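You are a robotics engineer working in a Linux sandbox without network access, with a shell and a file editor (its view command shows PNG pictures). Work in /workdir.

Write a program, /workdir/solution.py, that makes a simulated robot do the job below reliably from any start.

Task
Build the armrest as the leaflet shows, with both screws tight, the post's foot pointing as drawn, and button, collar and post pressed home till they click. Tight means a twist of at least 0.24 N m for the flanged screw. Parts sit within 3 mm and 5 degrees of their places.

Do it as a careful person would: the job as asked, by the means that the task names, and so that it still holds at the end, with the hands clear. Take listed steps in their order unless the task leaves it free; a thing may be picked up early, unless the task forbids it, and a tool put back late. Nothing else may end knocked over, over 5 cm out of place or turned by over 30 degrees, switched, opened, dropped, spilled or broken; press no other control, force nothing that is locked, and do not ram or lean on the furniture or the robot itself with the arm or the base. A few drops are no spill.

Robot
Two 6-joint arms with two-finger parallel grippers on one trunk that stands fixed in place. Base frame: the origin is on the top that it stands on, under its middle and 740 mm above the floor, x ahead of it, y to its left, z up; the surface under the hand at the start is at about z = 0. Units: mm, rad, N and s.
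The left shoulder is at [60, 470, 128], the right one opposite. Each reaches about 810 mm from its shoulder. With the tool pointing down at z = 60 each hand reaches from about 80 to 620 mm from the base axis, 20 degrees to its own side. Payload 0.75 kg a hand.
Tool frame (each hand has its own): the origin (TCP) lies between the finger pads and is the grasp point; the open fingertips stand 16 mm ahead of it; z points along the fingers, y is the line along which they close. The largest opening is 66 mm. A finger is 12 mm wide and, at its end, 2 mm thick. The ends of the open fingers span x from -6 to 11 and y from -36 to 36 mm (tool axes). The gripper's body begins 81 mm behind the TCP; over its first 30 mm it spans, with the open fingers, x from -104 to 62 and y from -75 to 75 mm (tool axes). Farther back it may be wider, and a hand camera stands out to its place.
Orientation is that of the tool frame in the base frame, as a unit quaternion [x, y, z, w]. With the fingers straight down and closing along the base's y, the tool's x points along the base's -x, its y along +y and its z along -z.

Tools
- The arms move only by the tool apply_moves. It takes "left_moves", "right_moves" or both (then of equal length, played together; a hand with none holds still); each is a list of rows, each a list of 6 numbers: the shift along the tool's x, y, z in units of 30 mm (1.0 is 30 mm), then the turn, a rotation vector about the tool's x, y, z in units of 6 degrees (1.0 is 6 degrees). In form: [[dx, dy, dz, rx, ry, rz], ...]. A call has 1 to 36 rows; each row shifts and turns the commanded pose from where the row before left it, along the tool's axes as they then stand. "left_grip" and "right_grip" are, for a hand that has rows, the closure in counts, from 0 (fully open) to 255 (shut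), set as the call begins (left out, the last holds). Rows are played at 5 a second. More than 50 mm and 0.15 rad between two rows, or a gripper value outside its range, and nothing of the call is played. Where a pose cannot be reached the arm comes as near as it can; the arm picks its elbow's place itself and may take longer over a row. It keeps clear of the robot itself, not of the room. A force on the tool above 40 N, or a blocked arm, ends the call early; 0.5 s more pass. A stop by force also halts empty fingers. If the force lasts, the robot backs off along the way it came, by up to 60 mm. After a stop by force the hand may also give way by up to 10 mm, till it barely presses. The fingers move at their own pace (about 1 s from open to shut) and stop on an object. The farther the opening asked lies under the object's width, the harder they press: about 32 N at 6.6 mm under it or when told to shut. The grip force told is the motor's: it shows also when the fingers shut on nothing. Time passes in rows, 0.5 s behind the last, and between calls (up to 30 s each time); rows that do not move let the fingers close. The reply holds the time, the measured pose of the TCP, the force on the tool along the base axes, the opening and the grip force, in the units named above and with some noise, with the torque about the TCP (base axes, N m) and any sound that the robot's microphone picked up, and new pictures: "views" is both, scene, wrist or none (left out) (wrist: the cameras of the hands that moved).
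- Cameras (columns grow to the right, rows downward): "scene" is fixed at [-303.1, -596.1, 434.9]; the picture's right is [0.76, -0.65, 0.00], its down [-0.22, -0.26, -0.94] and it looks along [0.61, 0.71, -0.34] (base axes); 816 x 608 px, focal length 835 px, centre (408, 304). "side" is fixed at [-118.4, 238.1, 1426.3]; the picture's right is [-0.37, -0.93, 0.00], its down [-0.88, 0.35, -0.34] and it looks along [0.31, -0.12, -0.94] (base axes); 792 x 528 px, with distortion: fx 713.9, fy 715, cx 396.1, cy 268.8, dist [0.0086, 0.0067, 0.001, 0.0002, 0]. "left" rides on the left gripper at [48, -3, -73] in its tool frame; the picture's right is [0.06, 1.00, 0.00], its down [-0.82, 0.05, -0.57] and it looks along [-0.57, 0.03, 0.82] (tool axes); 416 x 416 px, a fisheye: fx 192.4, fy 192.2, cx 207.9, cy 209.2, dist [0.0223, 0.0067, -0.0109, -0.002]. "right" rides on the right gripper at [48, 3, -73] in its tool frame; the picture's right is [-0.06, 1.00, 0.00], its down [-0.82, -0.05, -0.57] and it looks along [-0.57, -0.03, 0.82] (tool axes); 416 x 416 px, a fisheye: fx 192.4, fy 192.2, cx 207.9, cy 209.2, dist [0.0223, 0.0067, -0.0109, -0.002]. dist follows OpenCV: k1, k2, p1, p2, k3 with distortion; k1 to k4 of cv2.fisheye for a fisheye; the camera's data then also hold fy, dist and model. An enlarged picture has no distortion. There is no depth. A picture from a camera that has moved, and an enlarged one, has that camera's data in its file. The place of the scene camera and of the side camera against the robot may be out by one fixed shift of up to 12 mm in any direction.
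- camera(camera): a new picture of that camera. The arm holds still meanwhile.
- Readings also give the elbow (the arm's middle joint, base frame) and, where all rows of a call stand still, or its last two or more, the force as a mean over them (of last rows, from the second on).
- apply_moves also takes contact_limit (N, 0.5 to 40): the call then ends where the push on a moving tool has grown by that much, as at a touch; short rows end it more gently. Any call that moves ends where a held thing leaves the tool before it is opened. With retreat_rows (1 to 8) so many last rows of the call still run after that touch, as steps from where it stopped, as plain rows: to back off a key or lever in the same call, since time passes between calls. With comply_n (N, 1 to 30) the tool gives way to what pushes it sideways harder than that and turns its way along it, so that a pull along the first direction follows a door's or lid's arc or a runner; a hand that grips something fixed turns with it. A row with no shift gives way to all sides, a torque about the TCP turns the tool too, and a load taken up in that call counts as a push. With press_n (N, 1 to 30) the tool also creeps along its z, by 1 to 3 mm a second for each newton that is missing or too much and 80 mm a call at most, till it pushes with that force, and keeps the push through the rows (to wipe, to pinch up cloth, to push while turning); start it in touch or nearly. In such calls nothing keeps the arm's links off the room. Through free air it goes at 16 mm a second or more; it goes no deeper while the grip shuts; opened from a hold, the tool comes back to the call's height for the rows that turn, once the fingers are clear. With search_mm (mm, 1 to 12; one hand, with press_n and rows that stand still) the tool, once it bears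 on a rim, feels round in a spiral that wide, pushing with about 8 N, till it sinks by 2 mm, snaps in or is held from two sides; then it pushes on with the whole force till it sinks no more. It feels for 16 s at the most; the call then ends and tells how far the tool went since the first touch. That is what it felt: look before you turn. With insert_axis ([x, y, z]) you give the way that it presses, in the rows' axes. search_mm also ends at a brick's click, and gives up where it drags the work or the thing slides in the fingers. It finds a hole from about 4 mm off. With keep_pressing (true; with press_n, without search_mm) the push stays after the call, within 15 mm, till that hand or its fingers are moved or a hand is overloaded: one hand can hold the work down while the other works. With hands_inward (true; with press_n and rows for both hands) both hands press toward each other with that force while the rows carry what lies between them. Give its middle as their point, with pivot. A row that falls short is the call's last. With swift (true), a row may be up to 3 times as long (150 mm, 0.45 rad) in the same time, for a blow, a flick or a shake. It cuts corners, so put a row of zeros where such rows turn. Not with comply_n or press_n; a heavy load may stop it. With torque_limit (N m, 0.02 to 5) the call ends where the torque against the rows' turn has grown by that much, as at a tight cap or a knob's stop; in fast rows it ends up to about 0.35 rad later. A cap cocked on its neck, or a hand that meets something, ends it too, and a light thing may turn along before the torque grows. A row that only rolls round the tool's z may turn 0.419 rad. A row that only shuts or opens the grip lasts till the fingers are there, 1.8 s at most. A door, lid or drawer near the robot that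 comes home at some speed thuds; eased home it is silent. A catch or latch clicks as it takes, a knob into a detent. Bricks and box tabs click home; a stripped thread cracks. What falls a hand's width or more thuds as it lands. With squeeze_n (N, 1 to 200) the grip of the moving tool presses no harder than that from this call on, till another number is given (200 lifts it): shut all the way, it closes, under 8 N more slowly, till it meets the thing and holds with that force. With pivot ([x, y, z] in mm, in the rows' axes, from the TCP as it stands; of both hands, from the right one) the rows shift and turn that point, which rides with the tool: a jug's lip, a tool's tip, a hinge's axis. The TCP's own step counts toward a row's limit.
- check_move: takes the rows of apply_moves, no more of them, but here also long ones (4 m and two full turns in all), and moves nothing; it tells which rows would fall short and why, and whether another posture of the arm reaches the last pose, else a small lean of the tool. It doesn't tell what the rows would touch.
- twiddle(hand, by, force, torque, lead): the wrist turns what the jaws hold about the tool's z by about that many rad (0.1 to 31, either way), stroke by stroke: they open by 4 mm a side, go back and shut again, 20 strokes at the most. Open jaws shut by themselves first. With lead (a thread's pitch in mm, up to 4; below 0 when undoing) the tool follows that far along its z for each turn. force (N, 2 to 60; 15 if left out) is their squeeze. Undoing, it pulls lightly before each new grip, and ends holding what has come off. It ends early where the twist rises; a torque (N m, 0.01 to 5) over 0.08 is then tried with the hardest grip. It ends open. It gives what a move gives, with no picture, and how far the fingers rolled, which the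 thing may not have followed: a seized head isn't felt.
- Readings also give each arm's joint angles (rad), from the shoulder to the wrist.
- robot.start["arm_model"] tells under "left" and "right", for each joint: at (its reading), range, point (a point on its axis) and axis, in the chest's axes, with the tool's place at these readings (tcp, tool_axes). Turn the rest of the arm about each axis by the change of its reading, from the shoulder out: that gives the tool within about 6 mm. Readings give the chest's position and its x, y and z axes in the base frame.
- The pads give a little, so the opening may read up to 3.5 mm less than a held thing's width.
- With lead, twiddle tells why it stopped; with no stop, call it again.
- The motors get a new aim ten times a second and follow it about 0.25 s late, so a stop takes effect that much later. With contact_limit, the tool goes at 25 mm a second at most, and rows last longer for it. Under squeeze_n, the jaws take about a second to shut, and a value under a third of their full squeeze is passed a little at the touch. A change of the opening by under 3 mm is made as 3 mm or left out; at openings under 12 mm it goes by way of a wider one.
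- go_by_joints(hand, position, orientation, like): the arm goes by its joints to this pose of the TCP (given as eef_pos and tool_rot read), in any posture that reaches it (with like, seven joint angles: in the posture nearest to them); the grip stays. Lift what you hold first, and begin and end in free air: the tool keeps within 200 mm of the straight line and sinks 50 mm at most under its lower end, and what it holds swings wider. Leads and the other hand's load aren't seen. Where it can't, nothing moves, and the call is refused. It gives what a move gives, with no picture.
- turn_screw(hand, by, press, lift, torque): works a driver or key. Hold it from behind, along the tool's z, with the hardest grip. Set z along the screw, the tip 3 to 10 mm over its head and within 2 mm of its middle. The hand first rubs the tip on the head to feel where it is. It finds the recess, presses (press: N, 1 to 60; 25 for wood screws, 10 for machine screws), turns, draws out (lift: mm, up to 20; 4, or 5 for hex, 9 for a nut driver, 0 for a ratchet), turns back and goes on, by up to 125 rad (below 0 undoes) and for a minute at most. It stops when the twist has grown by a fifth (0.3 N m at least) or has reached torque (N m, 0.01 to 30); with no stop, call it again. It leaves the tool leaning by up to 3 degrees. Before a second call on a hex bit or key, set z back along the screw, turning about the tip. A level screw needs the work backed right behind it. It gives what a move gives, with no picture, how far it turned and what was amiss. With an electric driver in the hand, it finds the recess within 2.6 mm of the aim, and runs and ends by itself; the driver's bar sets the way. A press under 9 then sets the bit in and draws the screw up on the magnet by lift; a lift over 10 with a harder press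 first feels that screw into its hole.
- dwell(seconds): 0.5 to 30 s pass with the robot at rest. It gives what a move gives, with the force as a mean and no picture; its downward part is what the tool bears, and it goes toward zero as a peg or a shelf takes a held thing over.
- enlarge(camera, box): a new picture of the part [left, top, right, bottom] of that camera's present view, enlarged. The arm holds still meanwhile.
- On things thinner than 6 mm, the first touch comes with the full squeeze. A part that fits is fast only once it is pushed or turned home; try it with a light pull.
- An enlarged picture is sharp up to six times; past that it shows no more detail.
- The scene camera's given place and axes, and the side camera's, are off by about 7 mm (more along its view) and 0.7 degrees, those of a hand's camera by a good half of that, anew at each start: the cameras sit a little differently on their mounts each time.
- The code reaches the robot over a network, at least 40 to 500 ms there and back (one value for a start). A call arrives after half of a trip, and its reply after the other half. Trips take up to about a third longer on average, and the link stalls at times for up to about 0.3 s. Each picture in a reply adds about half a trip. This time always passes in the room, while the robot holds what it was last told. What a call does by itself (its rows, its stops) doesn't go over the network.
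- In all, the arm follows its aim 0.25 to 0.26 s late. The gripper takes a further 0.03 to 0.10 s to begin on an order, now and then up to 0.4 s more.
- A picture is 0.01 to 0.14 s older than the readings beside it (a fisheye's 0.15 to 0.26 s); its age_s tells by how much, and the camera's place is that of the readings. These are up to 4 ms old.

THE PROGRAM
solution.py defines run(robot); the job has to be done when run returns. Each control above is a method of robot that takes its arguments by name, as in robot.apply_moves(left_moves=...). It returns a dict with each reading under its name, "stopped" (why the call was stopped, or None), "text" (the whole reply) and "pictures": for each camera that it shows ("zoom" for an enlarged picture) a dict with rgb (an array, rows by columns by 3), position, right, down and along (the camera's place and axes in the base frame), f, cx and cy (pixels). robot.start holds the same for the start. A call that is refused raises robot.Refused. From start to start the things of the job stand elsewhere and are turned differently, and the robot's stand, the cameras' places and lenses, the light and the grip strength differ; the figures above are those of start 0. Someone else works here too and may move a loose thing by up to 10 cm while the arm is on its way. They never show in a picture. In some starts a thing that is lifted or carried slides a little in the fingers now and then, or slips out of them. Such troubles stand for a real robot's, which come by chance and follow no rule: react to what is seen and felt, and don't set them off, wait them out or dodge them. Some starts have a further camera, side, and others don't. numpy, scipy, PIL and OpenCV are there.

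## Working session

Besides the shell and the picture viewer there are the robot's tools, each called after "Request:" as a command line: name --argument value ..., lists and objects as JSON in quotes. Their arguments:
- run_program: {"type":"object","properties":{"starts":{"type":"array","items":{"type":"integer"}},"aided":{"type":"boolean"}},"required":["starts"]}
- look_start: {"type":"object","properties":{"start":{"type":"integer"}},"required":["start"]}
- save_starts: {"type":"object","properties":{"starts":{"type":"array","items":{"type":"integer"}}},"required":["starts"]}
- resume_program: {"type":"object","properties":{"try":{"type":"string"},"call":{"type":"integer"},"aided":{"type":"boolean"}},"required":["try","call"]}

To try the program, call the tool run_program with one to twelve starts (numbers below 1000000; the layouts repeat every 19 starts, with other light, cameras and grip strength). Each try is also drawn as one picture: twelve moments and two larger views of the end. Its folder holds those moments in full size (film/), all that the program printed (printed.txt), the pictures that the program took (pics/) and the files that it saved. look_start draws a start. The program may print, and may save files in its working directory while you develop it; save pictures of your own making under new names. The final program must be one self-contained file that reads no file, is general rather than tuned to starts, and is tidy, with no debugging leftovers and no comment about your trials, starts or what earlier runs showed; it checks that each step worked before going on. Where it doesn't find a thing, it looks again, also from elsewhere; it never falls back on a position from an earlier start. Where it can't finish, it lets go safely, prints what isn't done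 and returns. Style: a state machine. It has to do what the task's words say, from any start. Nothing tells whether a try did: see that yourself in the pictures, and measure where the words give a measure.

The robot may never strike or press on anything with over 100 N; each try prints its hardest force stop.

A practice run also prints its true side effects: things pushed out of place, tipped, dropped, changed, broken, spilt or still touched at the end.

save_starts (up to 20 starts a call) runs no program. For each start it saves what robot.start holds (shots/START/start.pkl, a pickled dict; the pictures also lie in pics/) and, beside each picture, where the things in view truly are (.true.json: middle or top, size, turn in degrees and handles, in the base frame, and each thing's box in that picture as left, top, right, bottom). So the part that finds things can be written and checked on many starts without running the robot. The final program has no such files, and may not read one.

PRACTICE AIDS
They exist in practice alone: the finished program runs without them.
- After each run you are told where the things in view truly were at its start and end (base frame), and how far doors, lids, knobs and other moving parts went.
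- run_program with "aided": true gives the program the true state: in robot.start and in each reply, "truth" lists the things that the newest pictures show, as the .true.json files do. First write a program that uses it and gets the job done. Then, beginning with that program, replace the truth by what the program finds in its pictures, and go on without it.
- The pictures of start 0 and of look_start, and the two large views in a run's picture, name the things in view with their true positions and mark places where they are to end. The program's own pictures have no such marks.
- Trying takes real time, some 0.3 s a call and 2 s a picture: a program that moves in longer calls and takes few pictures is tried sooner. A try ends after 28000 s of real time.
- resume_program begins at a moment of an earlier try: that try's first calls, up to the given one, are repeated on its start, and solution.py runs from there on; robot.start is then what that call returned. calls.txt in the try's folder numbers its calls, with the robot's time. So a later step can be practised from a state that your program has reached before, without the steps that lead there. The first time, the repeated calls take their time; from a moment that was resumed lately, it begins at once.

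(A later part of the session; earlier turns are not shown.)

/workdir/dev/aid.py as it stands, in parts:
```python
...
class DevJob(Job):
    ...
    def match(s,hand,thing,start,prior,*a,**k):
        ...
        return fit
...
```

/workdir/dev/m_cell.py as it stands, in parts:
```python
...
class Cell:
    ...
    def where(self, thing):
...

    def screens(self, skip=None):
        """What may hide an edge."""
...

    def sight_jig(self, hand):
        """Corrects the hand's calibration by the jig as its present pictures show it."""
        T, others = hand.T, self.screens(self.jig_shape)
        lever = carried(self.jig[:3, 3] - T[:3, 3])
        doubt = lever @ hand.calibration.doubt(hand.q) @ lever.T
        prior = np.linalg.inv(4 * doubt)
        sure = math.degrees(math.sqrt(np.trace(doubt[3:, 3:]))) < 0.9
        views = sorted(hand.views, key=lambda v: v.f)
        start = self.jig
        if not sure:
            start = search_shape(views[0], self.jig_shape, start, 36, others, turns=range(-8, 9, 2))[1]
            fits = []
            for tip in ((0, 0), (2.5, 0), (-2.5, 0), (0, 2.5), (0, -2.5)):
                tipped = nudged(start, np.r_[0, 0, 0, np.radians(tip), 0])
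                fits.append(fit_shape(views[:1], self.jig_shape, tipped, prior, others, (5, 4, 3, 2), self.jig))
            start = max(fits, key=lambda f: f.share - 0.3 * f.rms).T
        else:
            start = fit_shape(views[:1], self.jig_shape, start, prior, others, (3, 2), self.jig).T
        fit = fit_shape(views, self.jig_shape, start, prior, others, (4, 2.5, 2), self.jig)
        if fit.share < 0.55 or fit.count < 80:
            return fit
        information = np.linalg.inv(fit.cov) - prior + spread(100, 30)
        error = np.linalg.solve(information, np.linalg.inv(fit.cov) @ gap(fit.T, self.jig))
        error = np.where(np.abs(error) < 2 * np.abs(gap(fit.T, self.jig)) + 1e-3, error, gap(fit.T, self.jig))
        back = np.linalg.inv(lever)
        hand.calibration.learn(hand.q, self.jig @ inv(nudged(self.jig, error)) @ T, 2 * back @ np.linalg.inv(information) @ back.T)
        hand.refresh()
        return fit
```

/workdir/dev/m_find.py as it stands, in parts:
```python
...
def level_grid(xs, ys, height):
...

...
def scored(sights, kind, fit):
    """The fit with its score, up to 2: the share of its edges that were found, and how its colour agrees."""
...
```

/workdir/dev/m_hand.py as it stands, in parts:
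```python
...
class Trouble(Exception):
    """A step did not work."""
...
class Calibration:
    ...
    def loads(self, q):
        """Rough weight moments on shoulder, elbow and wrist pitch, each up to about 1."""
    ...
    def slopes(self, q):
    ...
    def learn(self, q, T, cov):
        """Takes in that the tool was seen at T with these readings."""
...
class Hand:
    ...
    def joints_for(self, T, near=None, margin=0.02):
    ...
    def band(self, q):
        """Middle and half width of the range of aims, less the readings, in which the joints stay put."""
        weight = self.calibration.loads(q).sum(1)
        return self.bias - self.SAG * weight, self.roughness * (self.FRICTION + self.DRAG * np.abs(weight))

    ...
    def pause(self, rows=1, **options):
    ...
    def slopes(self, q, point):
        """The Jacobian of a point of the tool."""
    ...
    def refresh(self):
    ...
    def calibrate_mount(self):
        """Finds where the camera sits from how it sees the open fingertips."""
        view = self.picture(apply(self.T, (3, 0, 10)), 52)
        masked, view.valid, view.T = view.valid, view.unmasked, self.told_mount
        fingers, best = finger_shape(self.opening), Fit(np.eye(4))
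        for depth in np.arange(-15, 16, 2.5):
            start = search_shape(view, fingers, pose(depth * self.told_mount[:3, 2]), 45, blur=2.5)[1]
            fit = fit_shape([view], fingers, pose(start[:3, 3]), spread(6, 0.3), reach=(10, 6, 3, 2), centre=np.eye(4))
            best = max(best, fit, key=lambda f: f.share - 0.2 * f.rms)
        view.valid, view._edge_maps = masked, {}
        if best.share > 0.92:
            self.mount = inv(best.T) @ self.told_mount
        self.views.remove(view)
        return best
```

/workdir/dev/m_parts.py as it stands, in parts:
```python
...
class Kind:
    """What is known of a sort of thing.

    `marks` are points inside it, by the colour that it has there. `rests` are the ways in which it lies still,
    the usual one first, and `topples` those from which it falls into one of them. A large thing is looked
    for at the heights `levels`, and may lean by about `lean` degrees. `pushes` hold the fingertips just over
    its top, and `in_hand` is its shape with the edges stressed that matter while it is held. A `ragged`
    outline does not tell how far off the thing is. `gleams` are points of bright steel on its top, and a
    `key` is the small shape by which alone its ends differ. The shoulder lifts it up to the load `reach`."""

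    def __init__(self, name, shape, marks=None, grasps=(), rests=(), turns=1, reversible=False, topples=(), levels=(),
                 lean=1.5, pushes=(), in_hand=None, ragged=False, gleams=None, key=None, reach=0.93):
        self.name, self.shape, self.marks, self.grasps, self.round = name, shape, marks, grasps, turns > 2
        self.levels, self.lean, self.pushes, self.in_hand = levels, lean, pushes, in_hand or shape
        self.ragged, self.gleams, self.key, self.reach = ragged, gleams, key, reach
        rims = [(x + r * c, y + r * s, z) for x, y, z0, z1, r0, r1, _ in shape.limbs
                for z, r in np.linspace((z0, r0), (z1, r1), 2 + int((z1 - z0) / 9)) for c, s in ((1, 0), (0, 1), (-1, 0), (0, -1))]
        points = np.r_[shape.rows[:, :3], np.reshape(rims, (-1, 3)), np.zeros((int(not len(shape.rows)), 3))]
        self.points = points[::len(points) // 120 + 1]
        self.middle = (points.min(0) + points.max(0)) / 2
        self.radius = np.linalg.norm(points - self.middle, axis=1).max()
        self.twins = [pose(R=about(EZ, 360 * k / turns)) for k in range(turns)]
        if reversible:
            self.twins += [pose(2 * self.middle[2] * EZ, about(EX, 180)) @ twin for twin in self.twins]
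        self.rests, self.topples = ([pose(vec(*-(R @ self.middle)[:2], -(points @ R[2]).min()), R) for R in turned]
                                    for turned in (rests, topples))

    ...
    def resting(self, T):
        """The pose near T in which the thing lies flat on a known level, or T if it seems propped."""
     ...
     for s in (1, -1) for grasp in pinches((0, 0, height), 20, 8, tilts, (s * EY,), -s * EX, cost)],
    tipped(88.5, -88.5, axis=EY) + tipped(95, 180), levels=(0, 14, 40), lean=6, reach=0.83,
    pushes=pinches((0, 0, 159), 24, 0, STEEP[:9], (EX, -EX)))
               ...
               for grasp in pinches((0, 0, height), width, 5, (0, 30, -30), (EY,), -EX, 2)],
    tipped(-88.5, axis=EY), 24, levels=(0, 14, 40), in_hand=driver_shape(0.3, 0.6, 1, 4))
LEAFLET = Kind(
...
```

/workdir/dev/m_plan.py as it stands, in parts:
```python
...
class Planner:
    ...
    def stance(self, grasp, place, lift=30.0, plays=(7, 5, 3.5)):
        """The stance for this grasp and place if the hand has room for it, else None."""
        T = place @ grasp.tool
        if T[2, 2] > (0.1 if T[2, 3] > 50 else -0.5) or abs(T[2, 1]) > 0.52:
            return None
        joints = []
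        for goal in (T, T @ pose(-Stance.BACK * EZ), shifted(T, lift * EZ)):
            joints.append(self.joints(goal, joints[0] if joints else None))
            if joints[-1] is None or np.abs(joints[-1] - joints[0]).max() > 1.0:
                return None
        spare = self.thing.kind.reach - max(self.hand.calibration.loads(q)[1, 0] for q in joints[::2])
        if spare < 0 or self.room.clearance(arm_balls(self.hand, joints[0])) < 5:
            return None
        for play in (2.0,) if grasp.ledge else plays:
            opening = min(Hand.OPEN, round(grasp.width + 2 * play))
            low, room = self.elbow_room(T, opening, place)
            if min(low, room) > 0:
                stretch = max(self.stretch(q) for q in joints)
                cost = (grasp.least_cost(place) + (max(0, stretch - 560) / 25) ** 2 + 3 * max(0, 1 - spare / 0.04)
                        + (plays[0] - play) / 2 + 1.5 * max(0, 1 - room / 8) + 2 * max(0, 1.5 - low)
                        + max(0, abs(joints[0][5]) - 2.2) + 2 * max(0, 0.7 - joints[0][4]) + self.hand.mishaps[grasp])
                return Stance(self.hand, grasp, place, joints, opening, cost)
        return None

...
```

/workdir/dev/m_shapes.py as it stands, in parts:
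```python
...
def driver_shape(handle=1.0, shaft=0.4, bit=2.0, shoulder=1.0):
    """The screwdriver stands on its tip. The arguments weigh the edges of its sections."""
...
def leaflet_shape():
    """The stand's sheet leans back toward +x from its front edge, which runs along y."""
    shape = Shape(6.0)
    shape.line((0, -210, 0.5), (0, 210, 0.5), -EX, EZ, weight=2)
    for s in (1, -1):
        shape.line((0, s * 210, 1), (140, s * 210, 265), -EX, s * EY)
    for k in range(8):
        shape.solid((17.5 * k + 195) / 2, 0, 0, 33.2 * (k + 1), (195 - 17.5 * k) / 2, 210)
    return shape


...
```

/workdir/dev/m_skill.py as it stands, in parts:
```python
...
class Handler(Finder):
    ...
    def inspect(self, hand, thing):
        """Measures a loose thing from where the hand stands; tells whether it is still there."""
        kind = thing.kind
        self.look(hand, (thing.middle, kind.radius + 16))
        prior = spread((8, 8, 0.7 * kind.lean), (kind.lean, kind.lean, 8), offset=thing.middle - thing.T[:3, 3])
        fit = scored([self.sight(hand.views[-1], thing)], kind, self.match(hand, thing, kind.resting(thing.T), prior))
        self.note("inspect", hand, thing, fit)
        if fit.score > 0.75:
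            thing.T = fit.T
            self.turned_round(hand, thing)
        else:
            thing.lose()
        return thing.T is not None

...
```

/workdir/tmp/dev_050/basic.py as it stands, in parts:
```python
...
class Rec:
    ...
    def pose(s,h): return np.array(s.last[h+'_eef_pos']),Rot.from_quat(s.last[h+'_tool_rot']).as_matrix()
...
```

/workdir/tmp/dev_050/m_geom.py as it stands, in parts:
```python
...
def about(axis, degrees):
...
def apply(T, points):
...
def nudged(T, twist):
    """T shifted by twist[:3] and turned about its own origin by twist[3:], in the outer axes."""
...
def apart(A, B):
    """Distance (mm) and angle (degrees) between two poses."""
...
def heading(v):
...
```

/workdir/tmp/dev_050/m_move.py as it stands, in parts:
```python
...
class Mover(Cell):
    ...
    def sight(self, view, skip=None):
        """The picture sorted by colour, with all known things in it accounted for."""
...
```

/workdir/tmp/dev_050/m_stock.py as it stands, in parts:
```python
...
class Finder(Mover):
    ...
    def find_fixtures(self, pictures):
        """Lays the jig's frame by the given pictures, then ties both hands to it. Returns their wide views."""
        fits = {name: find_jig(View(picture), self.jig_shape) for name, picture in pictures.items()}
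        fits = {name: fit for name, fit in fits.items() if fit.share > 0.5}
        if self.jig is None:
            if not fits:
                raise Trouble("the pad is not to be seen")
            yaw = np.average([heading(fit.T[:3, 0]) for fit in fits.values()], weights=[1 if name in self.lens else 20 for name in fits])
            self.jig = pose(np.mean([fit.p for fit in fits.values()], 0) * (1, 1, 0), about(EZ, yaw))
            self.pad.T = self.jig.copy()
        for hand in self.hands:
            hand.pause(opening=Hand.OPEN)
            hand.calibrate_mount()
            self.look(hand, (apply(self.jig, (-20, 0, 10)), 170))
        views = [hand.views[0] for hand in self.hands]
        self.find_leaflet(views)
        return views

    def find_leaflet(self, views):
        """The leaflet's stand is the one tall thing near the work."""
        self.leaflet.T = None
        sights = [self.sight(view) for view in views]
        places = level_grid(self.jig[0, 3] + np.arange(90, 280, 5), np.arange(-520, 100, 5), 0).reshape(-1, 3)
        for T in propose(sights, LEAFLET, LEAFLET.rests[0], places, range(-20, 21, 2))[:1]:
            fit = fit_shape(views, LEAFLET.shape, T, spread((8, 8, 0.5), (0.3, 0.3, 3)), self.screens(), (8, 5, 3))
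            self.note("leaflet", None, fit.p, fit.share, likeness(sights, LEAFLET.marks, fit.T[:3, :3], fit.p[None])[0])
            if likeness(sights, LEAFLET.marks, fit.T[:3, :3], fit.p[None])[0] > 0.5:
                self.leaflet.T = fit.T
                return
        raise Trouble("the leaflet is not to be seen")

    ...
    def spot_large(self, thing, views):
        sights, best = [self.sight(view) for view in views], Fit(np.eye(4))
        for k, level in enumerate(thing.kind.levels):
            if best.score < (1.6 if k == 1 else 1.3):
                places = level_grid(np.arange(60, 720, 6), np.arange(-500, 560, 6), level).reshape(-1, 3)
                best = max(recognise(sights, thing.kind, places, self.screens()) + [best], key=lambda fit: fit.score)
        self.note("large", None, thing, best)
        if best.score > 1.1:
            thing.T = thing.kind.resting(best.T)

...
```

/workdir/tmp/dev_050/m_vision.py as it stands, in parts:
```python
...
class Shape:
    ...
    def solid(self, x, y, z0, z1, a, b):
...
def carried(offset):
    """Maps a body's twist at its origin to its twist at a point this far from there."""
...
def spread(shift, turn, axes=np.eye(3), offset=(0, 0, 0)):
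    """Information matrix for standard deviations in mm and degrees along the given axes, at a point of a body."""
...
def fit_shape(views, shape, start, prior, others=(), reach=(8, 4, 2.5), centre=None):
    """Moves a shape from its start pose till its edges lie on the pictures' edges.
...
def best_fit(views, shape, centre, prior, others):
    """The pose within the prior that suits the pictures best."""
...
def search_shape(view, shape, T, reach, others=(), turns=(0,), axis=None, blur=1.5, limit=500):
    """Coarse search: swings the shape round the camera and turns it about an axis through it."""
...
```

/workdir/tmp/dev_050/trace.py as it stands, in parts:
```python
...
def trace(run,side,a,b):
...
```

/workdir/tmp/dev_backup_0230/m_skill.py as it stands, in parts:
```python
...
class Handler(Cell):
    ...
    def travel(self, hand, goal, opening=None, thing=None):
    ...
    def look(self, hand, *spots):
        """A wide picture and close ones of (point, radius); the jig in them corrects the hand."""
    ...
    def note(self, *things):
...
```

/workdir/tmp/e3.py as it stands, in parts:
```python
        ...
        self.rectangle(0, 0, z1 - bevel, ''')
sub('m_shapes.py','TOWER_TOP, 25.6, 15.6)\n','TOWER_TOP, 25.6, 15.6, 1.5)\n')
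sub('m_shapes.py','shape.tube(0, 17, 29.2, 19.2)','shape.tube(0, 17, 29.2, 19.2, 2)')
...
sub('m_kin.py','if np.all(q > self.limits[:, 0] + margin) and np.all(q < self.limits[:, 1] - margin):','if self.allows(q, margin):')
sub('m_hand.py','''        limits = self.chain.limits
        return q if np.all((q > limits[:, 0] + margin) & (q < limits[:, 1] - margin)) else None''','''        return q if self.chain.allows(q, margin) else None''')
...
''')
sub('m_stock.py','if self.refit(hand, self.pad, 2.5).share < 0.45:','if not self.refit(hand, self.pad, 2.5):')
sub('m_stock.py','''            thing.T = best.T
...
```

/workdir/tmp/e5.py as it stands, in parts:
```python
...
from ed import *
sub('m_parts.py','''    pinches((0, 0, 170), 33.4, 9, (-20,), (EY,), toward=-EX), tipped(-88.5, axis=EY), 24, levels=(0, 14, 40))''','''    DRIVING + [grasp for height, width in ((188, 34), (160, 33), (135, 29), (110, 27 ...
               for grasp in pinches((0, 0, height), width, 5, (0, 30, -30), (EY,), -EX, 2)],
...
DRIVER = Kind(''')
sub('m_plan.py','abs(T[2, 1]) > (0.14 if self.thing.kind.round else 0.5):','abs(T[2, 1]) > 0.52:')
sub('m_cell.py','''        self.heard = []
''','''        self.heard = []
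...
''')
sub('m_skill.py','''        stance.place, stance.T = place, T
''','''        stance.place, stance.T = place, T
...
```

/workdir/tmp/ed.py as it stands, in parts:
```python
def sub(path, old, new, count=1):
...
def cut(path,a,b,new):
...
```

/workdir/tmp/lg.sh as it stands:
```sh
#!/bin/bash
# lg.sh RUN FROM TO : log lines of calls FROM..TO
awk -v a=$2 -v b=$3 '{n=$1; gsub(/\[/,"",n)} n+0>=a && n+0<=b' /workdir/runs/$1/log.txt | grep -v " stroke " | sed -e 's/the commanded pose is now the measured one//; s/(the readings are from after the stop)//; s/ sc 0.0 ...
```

```bash
cd /workdir; cat > tmp/t98.py <<'EOF'
import glob,re,sys,collections
import numpy as np
W=collections.defaultdict(list)
for d in sorted(glob.glob('/workdir/runs/05[01]_*')):
    if d.endswith('051_start27'): continue
    tr={}
    for l in open(d+'/trace.txt'):
        f=re.findall(r'\[(.*?)\]',l); tr[int(l.split()[0])]=(l,float(f[1].split()[2]))
    kind=None
    for l in open(d+'/log.txt'):
        m=re.match(r'(\d+) \S+ pick (\w) (\w+)',l)
        if m: kind=m[3]
        m=re.match(r'(\d+) \S+ closed',l)
        if m and int(m[1])+1 in tr: W[kind].append(tr[int(m[1])+1][1])
for k,v in W.items(): print(k,len(v),np.percentile(v,[10,50,90]).round(1))
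EOF
python tmp/t98.py; bash tmp/lg.sh 051_start31 0 2000 170 | grep -n "screwdriver\|TROUBLE\|state" | grep -v "hold\|refit" | head -50
```

```text
screw 48 [-4.7 -3.9 -2.9]
plate 23 [-5.6 -5.2 -4.5]
sleeve 22 [-6.5 -6.  -5.5]
screwdriver 38 [-6.7 -5.8 -5.1]
spring 24 [-4.6 -4.  -2.9]
button 19 [-4.4 -3.7 -3.3]
collar 23 [-5.4 -4.1 -3.3]
post 35 [-9.1 -8.1 -6.9]
3:30 33s large  screwdriver sh 0.70 n 694 sc 1.35 moved  p [200.9 -366.4 17.5] tilt 93 ERR [-106.1 -8.6 2.5] yaw 4 tilt 0 z 0.0 #2
20:88 145s state  ARRANGE
33:134 TROUBLE ARRANGE Trouble: no hand can take the spring as it lies ['run', 'do_arrange', 'keep_in_reach', 'rearrange']
44:195 TROUBLE ARRANGE Trouble: no hand can take the spring as it lies ['run', 'do_arrange', 'keep_in_reach', 'rearrange']
45:197 326s state  PLATE
60:233 372s state  SLEEVE
80:278 426s state  INSERT
110:339 516s state  RUN_DOWN
122:547 956s state  TIGHTEN
124:547 956s pick r screwdriver 33.20 23.03 2.35 47
125:552 967s inspect r screwdriver sh 0.38 n 197 sc 1.02 moved [-5.4 3.9 0.0 -0.0 0.3 -5.3] p [195.5 -362.5 14.8] tilt 89 ERR [-111.4 -4.7 -0.2] yaw 4 tilt 0 z 0.0 #72
153:606 TROUBLE TIGHTEN Trouble: the screwdriver's tip is not to be seen ['run', 'do_tighten', 'tighten', 'sight_tip']
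155:616 1068s put r screwdriver [5.8 2.6 6.5] [2.7 -1.7 22.1]
156:635 1095s large  screwdriver sh 0.89 n 1091 sc 1.70 moved  p [301.6 -359.7 12.5] tilt 88 ERR [-2.3 0.1 -2.5] yaw 0 tilt 0 z 0.0 #82
159:643 1106s pick r screwdriver 33.20 18.50 0.79 47
160:648 1114s inspect r screwdriver sh 0.79 n 648 sc 1.73 moved [0.23 1.15 -0.87 0.02 0.27 0.35] p [301.9 -358.6 13.9] tilt 88 ERR [-2.1 1.2 -1.1] yaw 0 tilt 0 z 0.0 #85
205:734 1240s state  STOW
208:741 1256s put r screwdriver [0.01 0.64 -1.25] [-2.1 0.3 1.0]
209:751 1270s large  screwdriver sh 0.95 n 840 sc 1.76 moved  p [198.4 -368.8 14.5] tilt 89 ERR [3.5 2.9 -1.5] yaw -178 tilt 43 z -10.0 #99
210:751 1270s state  SPRING
212:751 TROUBLE SPRING Trouble: no hand can take the spring as it lies ['run', 'do_spring', 'mount', 'set_in', 'fetch', 'rearrange']
215:770 TROUBLE SPRING Trouble: no hand can take the spring as it lies ['run', 'do_spring', 'mount', 'set_in', 'fetch', 'rearrange']
239:856 1419s state  BUTTON
256:888 1461s state  COLLAR
287:938 TROUBLE COLLAR Trouble: the collar is not down in its place ['run', 'do_collar', 'mount', 'set_in', 'confirm']
307:981 1574s state  POST
334:1019 1630s state  CLEAR
336:1020 1637s state  DONE
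```

```bash
cd /workdir; R=runs/051_start31; python tools_montage.py tmp/m.jpg 1 1.0 $R/n072_inspect.jpg $R/n085_inspect.jpg; cat dev/m_vision.py | sed -n 215,406p
```

```text
def seen_edges(view, shape, T, others=(), margin=2):
    """The shape's edge points that the view shows, as points, tangents, outward directions, weights."""
    eye = view.T[:3, 3]
    own_eye = apply(inv(T), eye)
    P, tangent, outward, weight = shape.edges(own_eye)
    keep = view.shows(view.project(apply(T, P)), margin)
    keep[keep] = ~shape.hides(own_eye, P[keep] + 0.5 * outward[keep])
    for other, place, grow in others:
        back = inv(place)
        keep[keep] = ~other.hides(apply(back, eye), apply(back @ T, P[keep]), grow)
    return P[keep], tangent[keep], outward[keep], weight[keep]


def edge_normals(view, P, tangent, outward):
    """Pixels of edge points and the unit normals of the edges there."""
    u = view.project(P)
    t = unit(view.project(P + 0.1 * tangent) - u)
    n = np.c_[t[:, 1], -t[:, 0]]
    flip = ((view.project(P + 0.1 * outward) - u) * n).sum(1) < 0
    n[flip] *= -1
    return u, n


def edge_steps(view, u, n, reach, count=4):
    """The strongest colour steps along the normals, as offsets (px) and strengths."""
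    offsets = np.arange(-math.ceil(reach) - 2, math.ceil(reach) + 3, 1.0)
    line = u[:, None] + offsets[None, :, None] * n[:, None]
    t = np.c_[-n[:, 1], n[:, 0]][:, None]
    profile = sum(sample(view.smooth, line + s * t) for s in (-1.2, 0, 1.2)) / 3
    step = np.linalg.norm(profile[:, 2:] - profile[:, :-2], axis=2) / (2 + 0.012 * profile[:, 1:-1].mean(2))
    a, b, c = step[:, :-2], step[:, 1:-1], step[:, 2:]
    peak = (b >= a) & (b > c) & (b > 1.6) & view.shows(line[:, 2:-2], 1)
    where = offsets[2:-2] + 0.5 * (a - c) / np.minimum(a - 2 * b + c, -1e-6)
    strength = np.where(peak, b, 0)
    order = np.argsort(-strength, 1)[:, :count]
    strength = np.take_along_axis(strength, order, 1)
    return np.where(strength > 0, np.take_along_axis(where, order, 1), 1e3), strength


class Fit:
    """A fitted pose with its covariance, the share of edges that were found, and their number."""

    def __init__(self, T, cov=None, share=0.0, count=0, rms=9.0):
        self.T, self.share, self.count, self.rms = T, share, count, rms
        self.cov = np.eye(6) * 1e4 if cov is None else cov
        self.score = 0.0

    @property
    def p(self):
        return self.T[:3, 3]


def carried(offset):
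    """Maps a body's twist at its origin to its twist at a point this far from there."""
    lever = np.eye(6)
    lever[:3, 3:] = cross(np.eye(3), np.asarray(offset, float)).T
    return lever


def spread(shift, turn, axes=np.eye(3), offset=(0, 0, 0)):
    """Information matrix for standard deviations in mm and degrees along the given axes, at a point of a body."""
    info = np.zeros((6, 6))
    info[:3, :3] = axes @ np.diag(1 / (np.ones(3) * shift) ** 2) @ axes.T
    info[3:, 3:] = axes @ np.diag(1 / np.radians(np.ones(3) * turn) ** 2) @ axes.T
    return carried(offset).T @ info @ carried(offset)


def pixel_jacobian(view, P, origin):
    """Change of the pixels of points per twist about the origin: N x 2 x 6."""
    u = view.project(P)
    J = np.stack([(view.project(P + 0.01 * e) - u) / 0.01 for e in np.eye(3)], -1)
    return np.concatenate([J, cross((P - origin)[:, None], J)], -1)


def fit_shape(views, shape, start, prior, others=(), reach=(8, 4, 2.5), centre=None):
    """Moves a shape from its start pose till its edges lie on the pictures' edges.

    `prior` is the information matrix of the pose about `centre` (by default the start)."""
    centre = start if centre is None else centre
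    T, result, grown, swell = start.copy(), Fit(start), 0.0, shape.swell
    for radius in reach:
        data = []
        for view in views:
            P, tangent, outward, weight = seen_edges(view, shape, T, others)
            if len(P):
                u, n = edge_normals(view, apply(T, P), tangent @ T[:3, :3].T, outward @ T[:3, :3].T)
                data.append((view, P, u, n, weight) + edge_steps(view, u, n, radius))
        if not data:
            return Fit(start)
        for scale in np.geomspace(radius, max(0.35 * radius, 1.1), 4):
            H, g = np.pad(prior, (0, 1)), np.r_[prior @ gap(centre, T), -grown / swell ** 2]
            H[6, 6] = swell ** -2
            residuals, weights = [], []
            for view, P, u, n, weight, offset, strength in data:
                W = apply(T, P)
                J = np.einsum("ni,nij->nj", n, pixel_jacobian(view, W, T[:3, 3]))
                J = np.c_[J, np.linalg.norm(J[:, :3], axis=1)]
                r = offset - (((view.project(W) - u) * n).sum(1) + grown * J[:, 6])[:, None]
                trust = strength / (strength + 8)
                best = np.argmax(trust * np.exp(-0.5 * (r / scale) ** 2) - 1e-9 * np.abs(r), 1)[:, None]
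                r, trust = np.take_along_axis(r, best, 1)[:, 0], np.take_along_axis(trust, best, 1)[:, 0]
                w = weight * trust * np.clip(1 - (r / (1.5 * scale)) ** 2, 0, 1) ** 2
                w = w * min(1.0, 120 / len(P)) / (0.45 * scale) ** 2
                H += (J.T * w) @ J
                g += (J.T * w) @ np.where(w > 0, r, 0)
                residuals.append(r)
                weights.append(weight)
            step = np.linalg.solve(H, g)
            T, grown = nudged(T, step[:6]), np.clip(grown + step[6], -2 * swell, 2 * swell)
        r, w = np.concatenate(residuals), np.concatenate(weights)
        good = np.abs(r) < 1.2
        result = Fit(T, np.linalg.inv(H)[:6, :6], (w * good).sum() / w.sum(), int(good.sum()),
                     float(np.sqrt(np.mean(r[good] ** 2))) if good.any() else 9.0)
    return result


def scatter(views, shape, centre, prior, others, count=3):
    """Coarse search: draws poses from the prior and breeds those whose edges lie best on the pictures' edges."""
    random, sets = np.random.default_rng(0), []
    for view in views:
        P, tangent, outward, weight = seen_edges(view, shape, centre, others)
        if len(P) > 5:
            some = random.permutation(len(P))[:140]
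            P, tangent, outward = apply(centre, P[some]), tangent[some] @ centre[:3, :3].T, outward[some] @ centre[:3, :3].T
            n = edge_normals(view, P, tangent, outward)[1]
            J = np.einsum("ni,nij->nj", n, pixel_jacobian(view, P, centre[:3, 3]))
            sets.append((view, P - centre[:3, 3], direction_bins(n), weight[some], J))
    if not sets:
        return []
    metric = sum(J.T @ J for *_, J in sets) / sum(len(J) for *_, J in sets)
    twists, cov = np.zeros((1, 6)), 1.3 * np.linalg.inv(prior)
    for blur, draws, kept in ((5, 3000, 150), (5, 1200, 80), (2.5, 1000, 60), (2.5, 600, 40), (1.5, 600, 60)):
        noise = random.multivariate_normal(np.zeros(6), cov, draws, check_valid="ignore")
        twists = np.r_[twists, twists[np.arange(draws) % len(twists)] + noise]
        turns, scores = Rotation.from_rotvec(twists[:, 3:]).as_matrix().transpose(0, 2, 1), 0.0
        for view, P, bins, weight, _ in sets:
            col, row = np.rint(view.project(P @ turns + centre[:3, 3] + twists[:, None, :3])).astype(int).transpose(2, 0, 1)
            scores += view.edge_maps(blur)[bins, row.clip(0, view.height - 1), col.clip(0, view.width - 1)] @ weight
        scores = scores * (1 + blur) / sum(weight.sum() for *_, weight, _ in sets) - 0.008 * ((twists @ prior) * twists).sum(1)
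        twists, cov = twists[np.argsort(-scores)[:kept]], np.linalg.inv(6 * prior + 5 * metric / blur ** 2)
    found = []
    for twist in twists:
        if all((twist - other) @ metric @ (twist - other) > 9 for other in found):
            found.append(twist)
    return [nudged(centre, twist) for twist in found[:count]]


def best_fit(views, shape, centre, prior, others):
    """The pose within the prior that suits the pictures best."""
    def merit(fit):
        error = gap(fit.T, centre)
        return fit.share - 0.2 * fit.rms - 0.004 * error @ prior @ error

    fits = [fit_shape(views, shape, T, prior, others, (5, 3, 2), centre) for T in scatter(views, shape, centre, prior, others)]
    return max(fits + [fit_shape(views, shape, centre, prior, others, (10, 6, 3, 2))], key=merit)


def direction_bins(normals):
    return np.round(np.arctan2(normals[:, 1], normals[:, 0]) / (math.pi / 8)).astype(int) % 8


def shift_scores(view, u, n, weight, reach, blur=1.5):
    """Mean edge likeness of edge points for every shift of the picture within the reach."""
    maps = np.pad(view.edge_maps(blur), ((0, 0), (reach, reach + 1), (reach, reach + 1)))
    size = 2 * reach + 1
    score = np.zeros((size, size), np.float32)
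    for (col, row), k, w in zip(np.round(u).astype(int), direction_bins(n), weight):
        score += w * maps[k, row:row + size, col:col + size]
    return score / max(weight.sum(), 1e-9)


def search_shape(view, shape, T, reach, others=(), turns=(0,), axis=None, blur=1.5, limit=500):
    """Coarse search: swings the shape round the camera and turns it about an axis through it."""
    eye, best = view.T[:3, 3], (-1.0, T)
    P, tangent, outward, weight = seen_edges(view, shape, T, others)
    if len(P) < 8:
        return best
    every = len(P) // limit + 1
    P, tangent, outward, weight = P[::every], tangent[::every], outward[::every], weight[::every]
    middle = apply(T, P).mean(0)
    for degrees in turns:
        turned = pose(middle, about(middle - eye if axis is None else axis, degrees)) @ pose(-middle) @ T
        u, n = edge_normals(view, apply(turned, P), tangent @ turned[:3, :3].T, outward @ turned[:3, :3].T)
        keep = view.shows(u, 0)
        score = shift_scores(view, u[keep], n[keep], weight[keep], reach, blur) * keep.mean()
        row, col = np.unravel_index(np.argmax(score), score.shape)
        if score[row, col] > best[0]:
            moved = view.rays(view.project(middle) + (col - reach, row - reach))
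            best = (float(score[row, col]), pose(eye, turn_onto(middle - eye, moved)) @ pose(-eye) @ turned)
    return best
```

View /workdir/tmp/m.jpg

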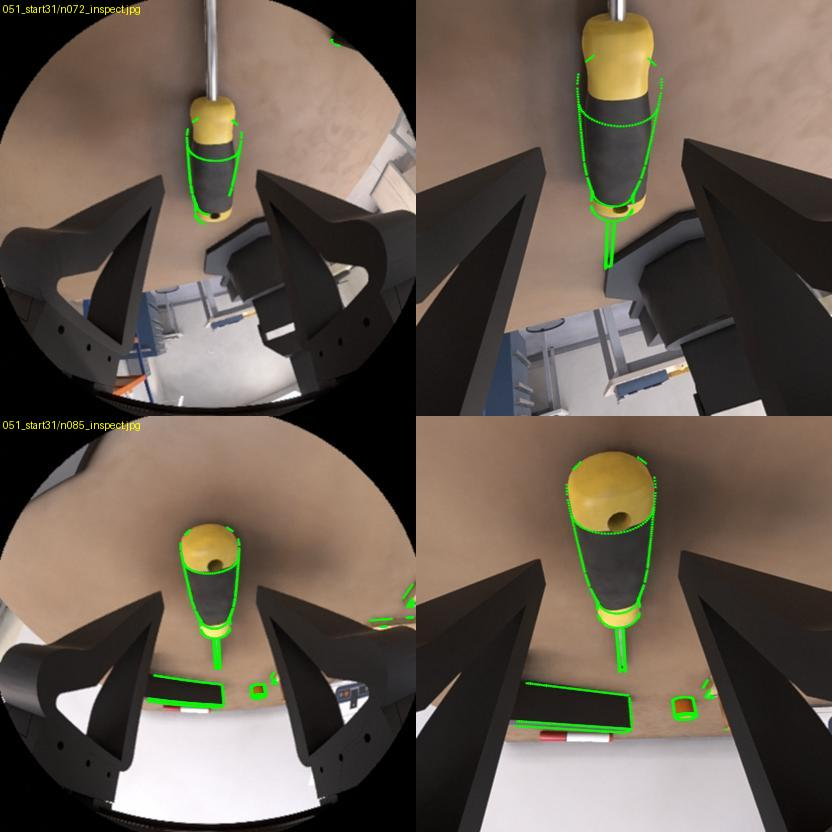

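```bash
cd /workdir/tmp; rm -rf dev_051; cp -r ../dev dev_051; cat > e1.py <<'EOF'
from ed import *
# --- jig sighting with a second, wider try
cut('m_cell.py','    def sight_jig(self, hand):',None,'''    def fit_jig(self, hand, doubt):
        """The jig as the hand's present pictures show it, and what they alone tell of its pose."""
        prior, others, start = np.linalg.inv(4 * doubt), self.screens(self.jig_shape), self.jig
        views = sorted(hand.views, key=lambda view: view.f)
        if math.degrees(math.sqrt(np.trace(doubt[3:, 3:]))) < 0.9:
            start = fit_shape(views[:1], self.jig_shape, start, prior, others, (3, 2), self.jig).T
        else:
            start = search_shape(views[0], self.jig_shape, start, 36, others, turns=range(-8, 9, 2))[1]
            fits = []
            for tip in ((0, 0), (2.5, 0), (-2.5, 0), (0, 2.5), (0, -2.5)):
                tipped = nudged(start, np.r_[0, 0, 0, np.radians(tip), 0])
                fits.append(fit_shape(views[:1], self.jig_shape, tipped, prior, others, (5, 4, 3, 2), self.jig))
            start = max(fits, key=lambda fit: fit.share - 0.3 * fit.rms).T
        fit = fit_shape(views, self.jig_shape, start, prior, others, (4, 2.5, 2), self.jig)
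        return fit, np.linalg.inv(fit.cov) - prior + spread(100, 30)

    def sight_jig(self, hand):
        """Corrects the hand's calibration by the jig, if its present pictures show enough of it. Tells whether they did."""
        T = hand.T
        lever, doubt = carried(self.jig[:3, 3] - T[:3, 3]), hand.calibration.doubt(hand.q)
        fit, information = self.fit_jig(hand, lever @ doubt @ lever.T)
        self.note("jig", hand, fit.share, fit.count, gap(fit.T, self.jig) * (1, 1, 1, 57, 57, 57))
        if fit.share < 0.62 and fit.count > 60:
            wider = self.fit_jig(hand, lever @ (doubt + np.linalg.inv(spread(5, 1.2))) @ lever.T)
            self.note("jig wider", hand, wider[0].share, wider[0].count, gap(wider[0].T, self.jig) * (1, 1, 1, 57, 57, 57))
            if wider[0].share > fit.share + 0.15 and wider[0].count > 300:
                fit, information = wider
        if fit.share < 0.55 or fit.count < (80 if hand.calibration.sightings else 400):
            return False
        error = np.linalg.solve(information, np.linalg.inv(fit.cov) @ gap(fit.T, self.jig))
        error = np.where(np.abs(error) < 2 * np.abs(gap(fit.T, self.jig)) + 1e-3, error, gap(fit.T, self.jig))
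        back = np.linalg.inv(lever)
        hand.calibration.learn(hand.q, self.jig @ inv(nudged(self.jig, error)) @ T, 2 * back @ np.linalg.inv(information) @ back.T)
        hand.refresh()
        return True
''')
cut('m_stock.py','        fits = {name: fit for name, fit in fits.items() if fit.share > 0.5}','    def find_leaflet','''        most = max(fit.count for fit in fits.values())
        fits = {name: fit for name, fit in fits.items() if fit.share > 0.5 and fit.count > 0.3 * most}
        if self.jig is None:
            if not fits:
                raise Trouble("the pad is not to be seen")
            yaw = np.average([heading(fit.T[:3, 0]) for fit in fits.values()], weights=[1 if name in self.lens else 20 for name in fits])
            self.jig = pose(np.mean([fit.p for fit in fits.values()], 0) * (1, 1, 0), about(EZ, yaw))
            self.pad.T = self.jig.copy()
        views = [self.tie(hand) for hand in sorted(self.hands, key=lambda hand: apart(hand.T, self.jig)[0])]
        self.find_leaflet(views)
        return views

    def tie(self, hand):
        """Ties a hand to the jig, from where it stands or else from over the jig. Returns its wide view."""
        side = np.sign(hand.chain.shoulder[1])
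        for attempt in range(4):
            if attempt or math.dist(hand.T[:2, 3], self.jig[:2, 3]) > 240:
                over = pose(apply(self.jig, (-50, side * (130 - 20 * attempt), 235)), about(EZ, -12 * side * attempt) @ DOWN)
                self.travel(hand, hand.joints_for(over, Planner.POSTURE))
            hand.pause(opening=Hand.OPEN)
            if (hand.calibrate_mount() or attempt > 1) and self.look(hand, (apply(self.jig, (-20, 0, 10)), 170)):
                return hand.views[0]
        raise Trouble(f"the {hand.side} hand does not see the jig")

''')
sub('m_hand.py','''        """Finds where the camera sits from how it sees the open fingertips."""''','''        """Finds where the camera sits from how it sees the open fingertips; tells whether that worked."""''')
sub('m_hand.py','''        self.views.remove(view)
        return best''','''        self.views.remove(view)
        self.cell.note("mount", self, best.share, best.p)
        return best.share > 0.92''')
# --- payload in the friction band
sub('m_hand.py','''        weight = self.calibration.loads(q).sum(1)
        return self.bias - self.SAG * weight, self.roughness * (self.FRICTION + self.DRAG * np.abs(weight))''',
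'''        weight, sag = self.calibration.loads(q).sum(1), 0.0
        if self.held:
            sag = self.held.kind.weight * self.slopes(q, apply(self.hold, self.held.kind.middle))[2] / self.STIFFNESS
        return self.bias - self.SAG * weight + sag, self.roughness * (self.FRICTION + self.DRAG * np.abs(weight)) + 0.6 * np.abs(sag)''')
sub('m_parts.py','''`key` is the small shape by which alone its ends differ. The shoulder lifts it up to the load `reach`."""''',
'''`key` is the small shape by which alone its ends differ; turned by `flip` it looks much the same from afar.
    It has its `weight` in newtons, and the shoulder lifts it up to the load `reach`."""''')
sub('m_parts.py','gleams=None, key=None, reach=0.93):','gleams=None, key=None, flip=None, weight=0.0, reach=0.93):')
sub('m_parts.py','self.ragged, self.gleams, self.key, self.reach = ragged, gleams, key, reach','self.ragged, self.gleams, self.key, self.flip, self.weight, self.reach = ragged, gleams, key, flip, weight, reach')
sub('m_parts.py','lean=6, reach=0.83,','lean=6, weight=4.0, reach=0.87,')
sub('m_parts.py','in_hand=driver_shape(0.3, 0.6, 1, 4))','in_hand=driver_shape(0.3, 0.6, 1, 4), flip=pose(304 * EZ, about(EX, 180)))')
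sub('m_plan.py','3 * max(0, 1 - spare / 0.04)','6 * max(0, 1 - spare / 0.08)')
sub('m_shapes.py','''    for k in range(8):
        shape.solid((17.5 * k + 195) / 2, 0, 0, 33.2 * (k + 1), (195 - 17.5 * k) / 2, 210)''','''    for front in np.r_[0:80:7, 84:140:14]:
        shape.solid((front + 195) / 2, 0, 0, 1.9 * (front + (7 if front < 80 else 14)), (195 - front) / 2, 210)''')
# --- the screwdriver the other way round
sub('m_stock.py','''        self.note("large", None, thing, best)
        if best.score > 1.1:''','''        if thing.kind.flip is not None and best.score > 0:
            start = thing.kind.resting(best.T @ thing.kind.flip)
            other = best_fit(views, thing.kind.shape, start, spread((6, 6, 1.5), (1.5, 1.5, 5), offset=-start[:3, 2] * -150), self.screens())
            best = max(best, scored(sights, thing.kind, other), key=lambda fit: fit.score)
        self.note("large", None, thing, best)
        if best.score > 1.1:''')
sub('m_stock.py',"offset=-start[:3, 2] * -150","offset=best.T[:3, 3] / 2 - start[:3, 3] / 2")
sub('m_stock.py','level_grid(np.arange(60, 720, 6), np.arange(-500, 560, 6), level)','level_grid(np.arange(90, 720, 6), np.arange(-500, 560, 6), level)')
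cut('m_skill.py','        prior = spread((8, 8, 0.7 * kind.lean)','        self.note("inspect"','''        sights, fits = [self.sight(hand.views[-1], thing)], []
        for start in [thing.T] if kind.flip is None else [thing.T, thing.T @ kind.flip]:
            prior = spread((8, 8, 0.7 * kind.lean), (kind.lean, kind.lean, 8), offset=start[:3, :3] @ kind.middle)
            fits.append(scored(sights, kind, self.match(hand, thing, kind.resting(start), prior)))
        fit = max(fits, key=lambda fit: fit.score)
''')
sub('m_skill.py','        if fit.score > 0.75:','        if fit.score > (1.1 if kind.levels else 0.75):')
EOF
python e1.py; cd ..; cat > tmp/t99.py <<'EOF'
import glob,re,collections
import numpy as np
S=collections.defaultdict(list)
for d in sorted(glob.glob('/workdir/runs/05[01]_*')+glob.glob('/workdir/runs/049_*')):
    if d.endswith('051_start27'): continue
    for l in open(d+'/log.txt'):
        m=re.match(r'\d+ \S+ (inspect|large) +(\w )?(\w+) sh (\S+) n (\d+) sc (\S+).*?ERR \[(.*?)\]',l)
        if m: S[m[1],m[3]].append((float(m[6]),float(m[4]),round(float(np.linalg.norm([float(x) for x in m[7].split()])),1)))
for k in sorted(S): print(k,len(S[k]),sorted(S[k])[:7])
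EOF
python tmp/t99.py
```

```text
('inspect', 'button') 23 [(0.13, 0.15, 27.6), (1.73, 0.97, 0.7), (1.79, 0.93, 0.3), (1.8, 0.92, 0.5), (1.8, 0.92, 0.6), (1.8, 0.94, 0.6), (1.84, 0.94, 0.6)]
('inspect', 'collar') 26 [(0.97, 0.97, 1.3), (1.6, 0.95, 1.1), (1.64, 0.97, 1.6), (1.64, 1.0, 3.1), (1.65, 0.98, 1.7), (1.66, 0.97, 1.5), (1.67, 0.94, 1.4)]
('inspect', 'plate') 26 [(1.78, 0.97, 0.2), (1.83, 0.95, 0.6), (1.86, 0.96, 0.2), (1.86, 0.96, 0.2), (1.86, 0.97, 0.5), (1.87, 0.96, 0.1), (1.87, 0.97, 0.3)]
('inspect', 'post') 45 [(0.27, 0.27, 141.6), (1.37, 0.84, 0.9), (1.44, 0.96, 1.1), (1.52, 0.97, 1.4), (1.52, 0.97, 1.4), (1.52, 0.98, 1.4), (1.53, 0.97, 2.0)]
('inspect', 'screw') 57 [(0.0, 0.0, 1.1), (0.0, 0.0, 1.2), (1.29, 0.77, 0.1), (1.31, 0.86, 0.5), (1.36, 0.51, 3.2), (1.36, 0.86, 1.1), (1.36, 0.86, 1.1)]
('inspect', 'screwdriver') 43 [(1.02, 0.38, 111.5), (1.64, 0.73, 1.6), (1.66, 0.73, 2.6), (1.68, 0.76, 2.6), (1.68, 0.77, 2.2), (1.69, 0.76, 2.8), (1.69, 0.79, 2.0)]
('inspect', 'sleeve') 27 [(1.6, 0.82, 1.5), (1.61, 0.84, 0.4), (1.62, 0.85, 1.4), (1.64, 0.86, 1.2), (1.66, 0.87, 1.5), (1.66, 0.89, 0.5), (1.67, 0.87, 0.6)]
('inspect', 'spring') 28 [(0.89, 0.89, 1.1), (0.95, 0.65, 1.3), (1.29, 0.53, 1.3), (1.35, 0.61, 2.4), (1.42, 0.67, 2.9), (1.42, 0.76, 0.6), (1.42, 0.82, 2.0)]
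('large', 'plate') 37 [(1.32, 0.54, 4.4), (1.32, 0.54, 4.4), (1.33, 0.55, 4.3), (1.33, 0.55, 4.5), (1.33, 0.55, 4.6), (1.33, 0.55, 4.8), (1.34, 0.56, 4.8)]
('large', 'post') 74 [(1.33, 0.69, 1002.7), (1.53, 0.74, 2.7), (1.56, 0.83, 1.9), (1.56, 0.86, 2.1), (1.56, 0.86, 2.3), (1.56, 0.87, 3.4), (1.56, 0.87, 4.0)]
('large', 'screwdriver') 70 [(1.25, 0.62, 8.2), (1.26, 0.69, 3.1), (1.28, 0.71, 3.1), (1.33, 0.7, 3.3), (1.35, 0.7, 106.5), (1.43, 0.74, 7.2), (1.43, 0.75, 3.7)]
('large', 'sleeve') 28 [(1.54, 0.82, 0.6), (1.55, 0.71, 3.4), (1.59, 0.72, 1.2), (1.6, 0.73, 2.7), (1.61, 0.75, 2.4), (1.61, 0.77, 1.8), (1.62, 0.74, 1.9)]
```

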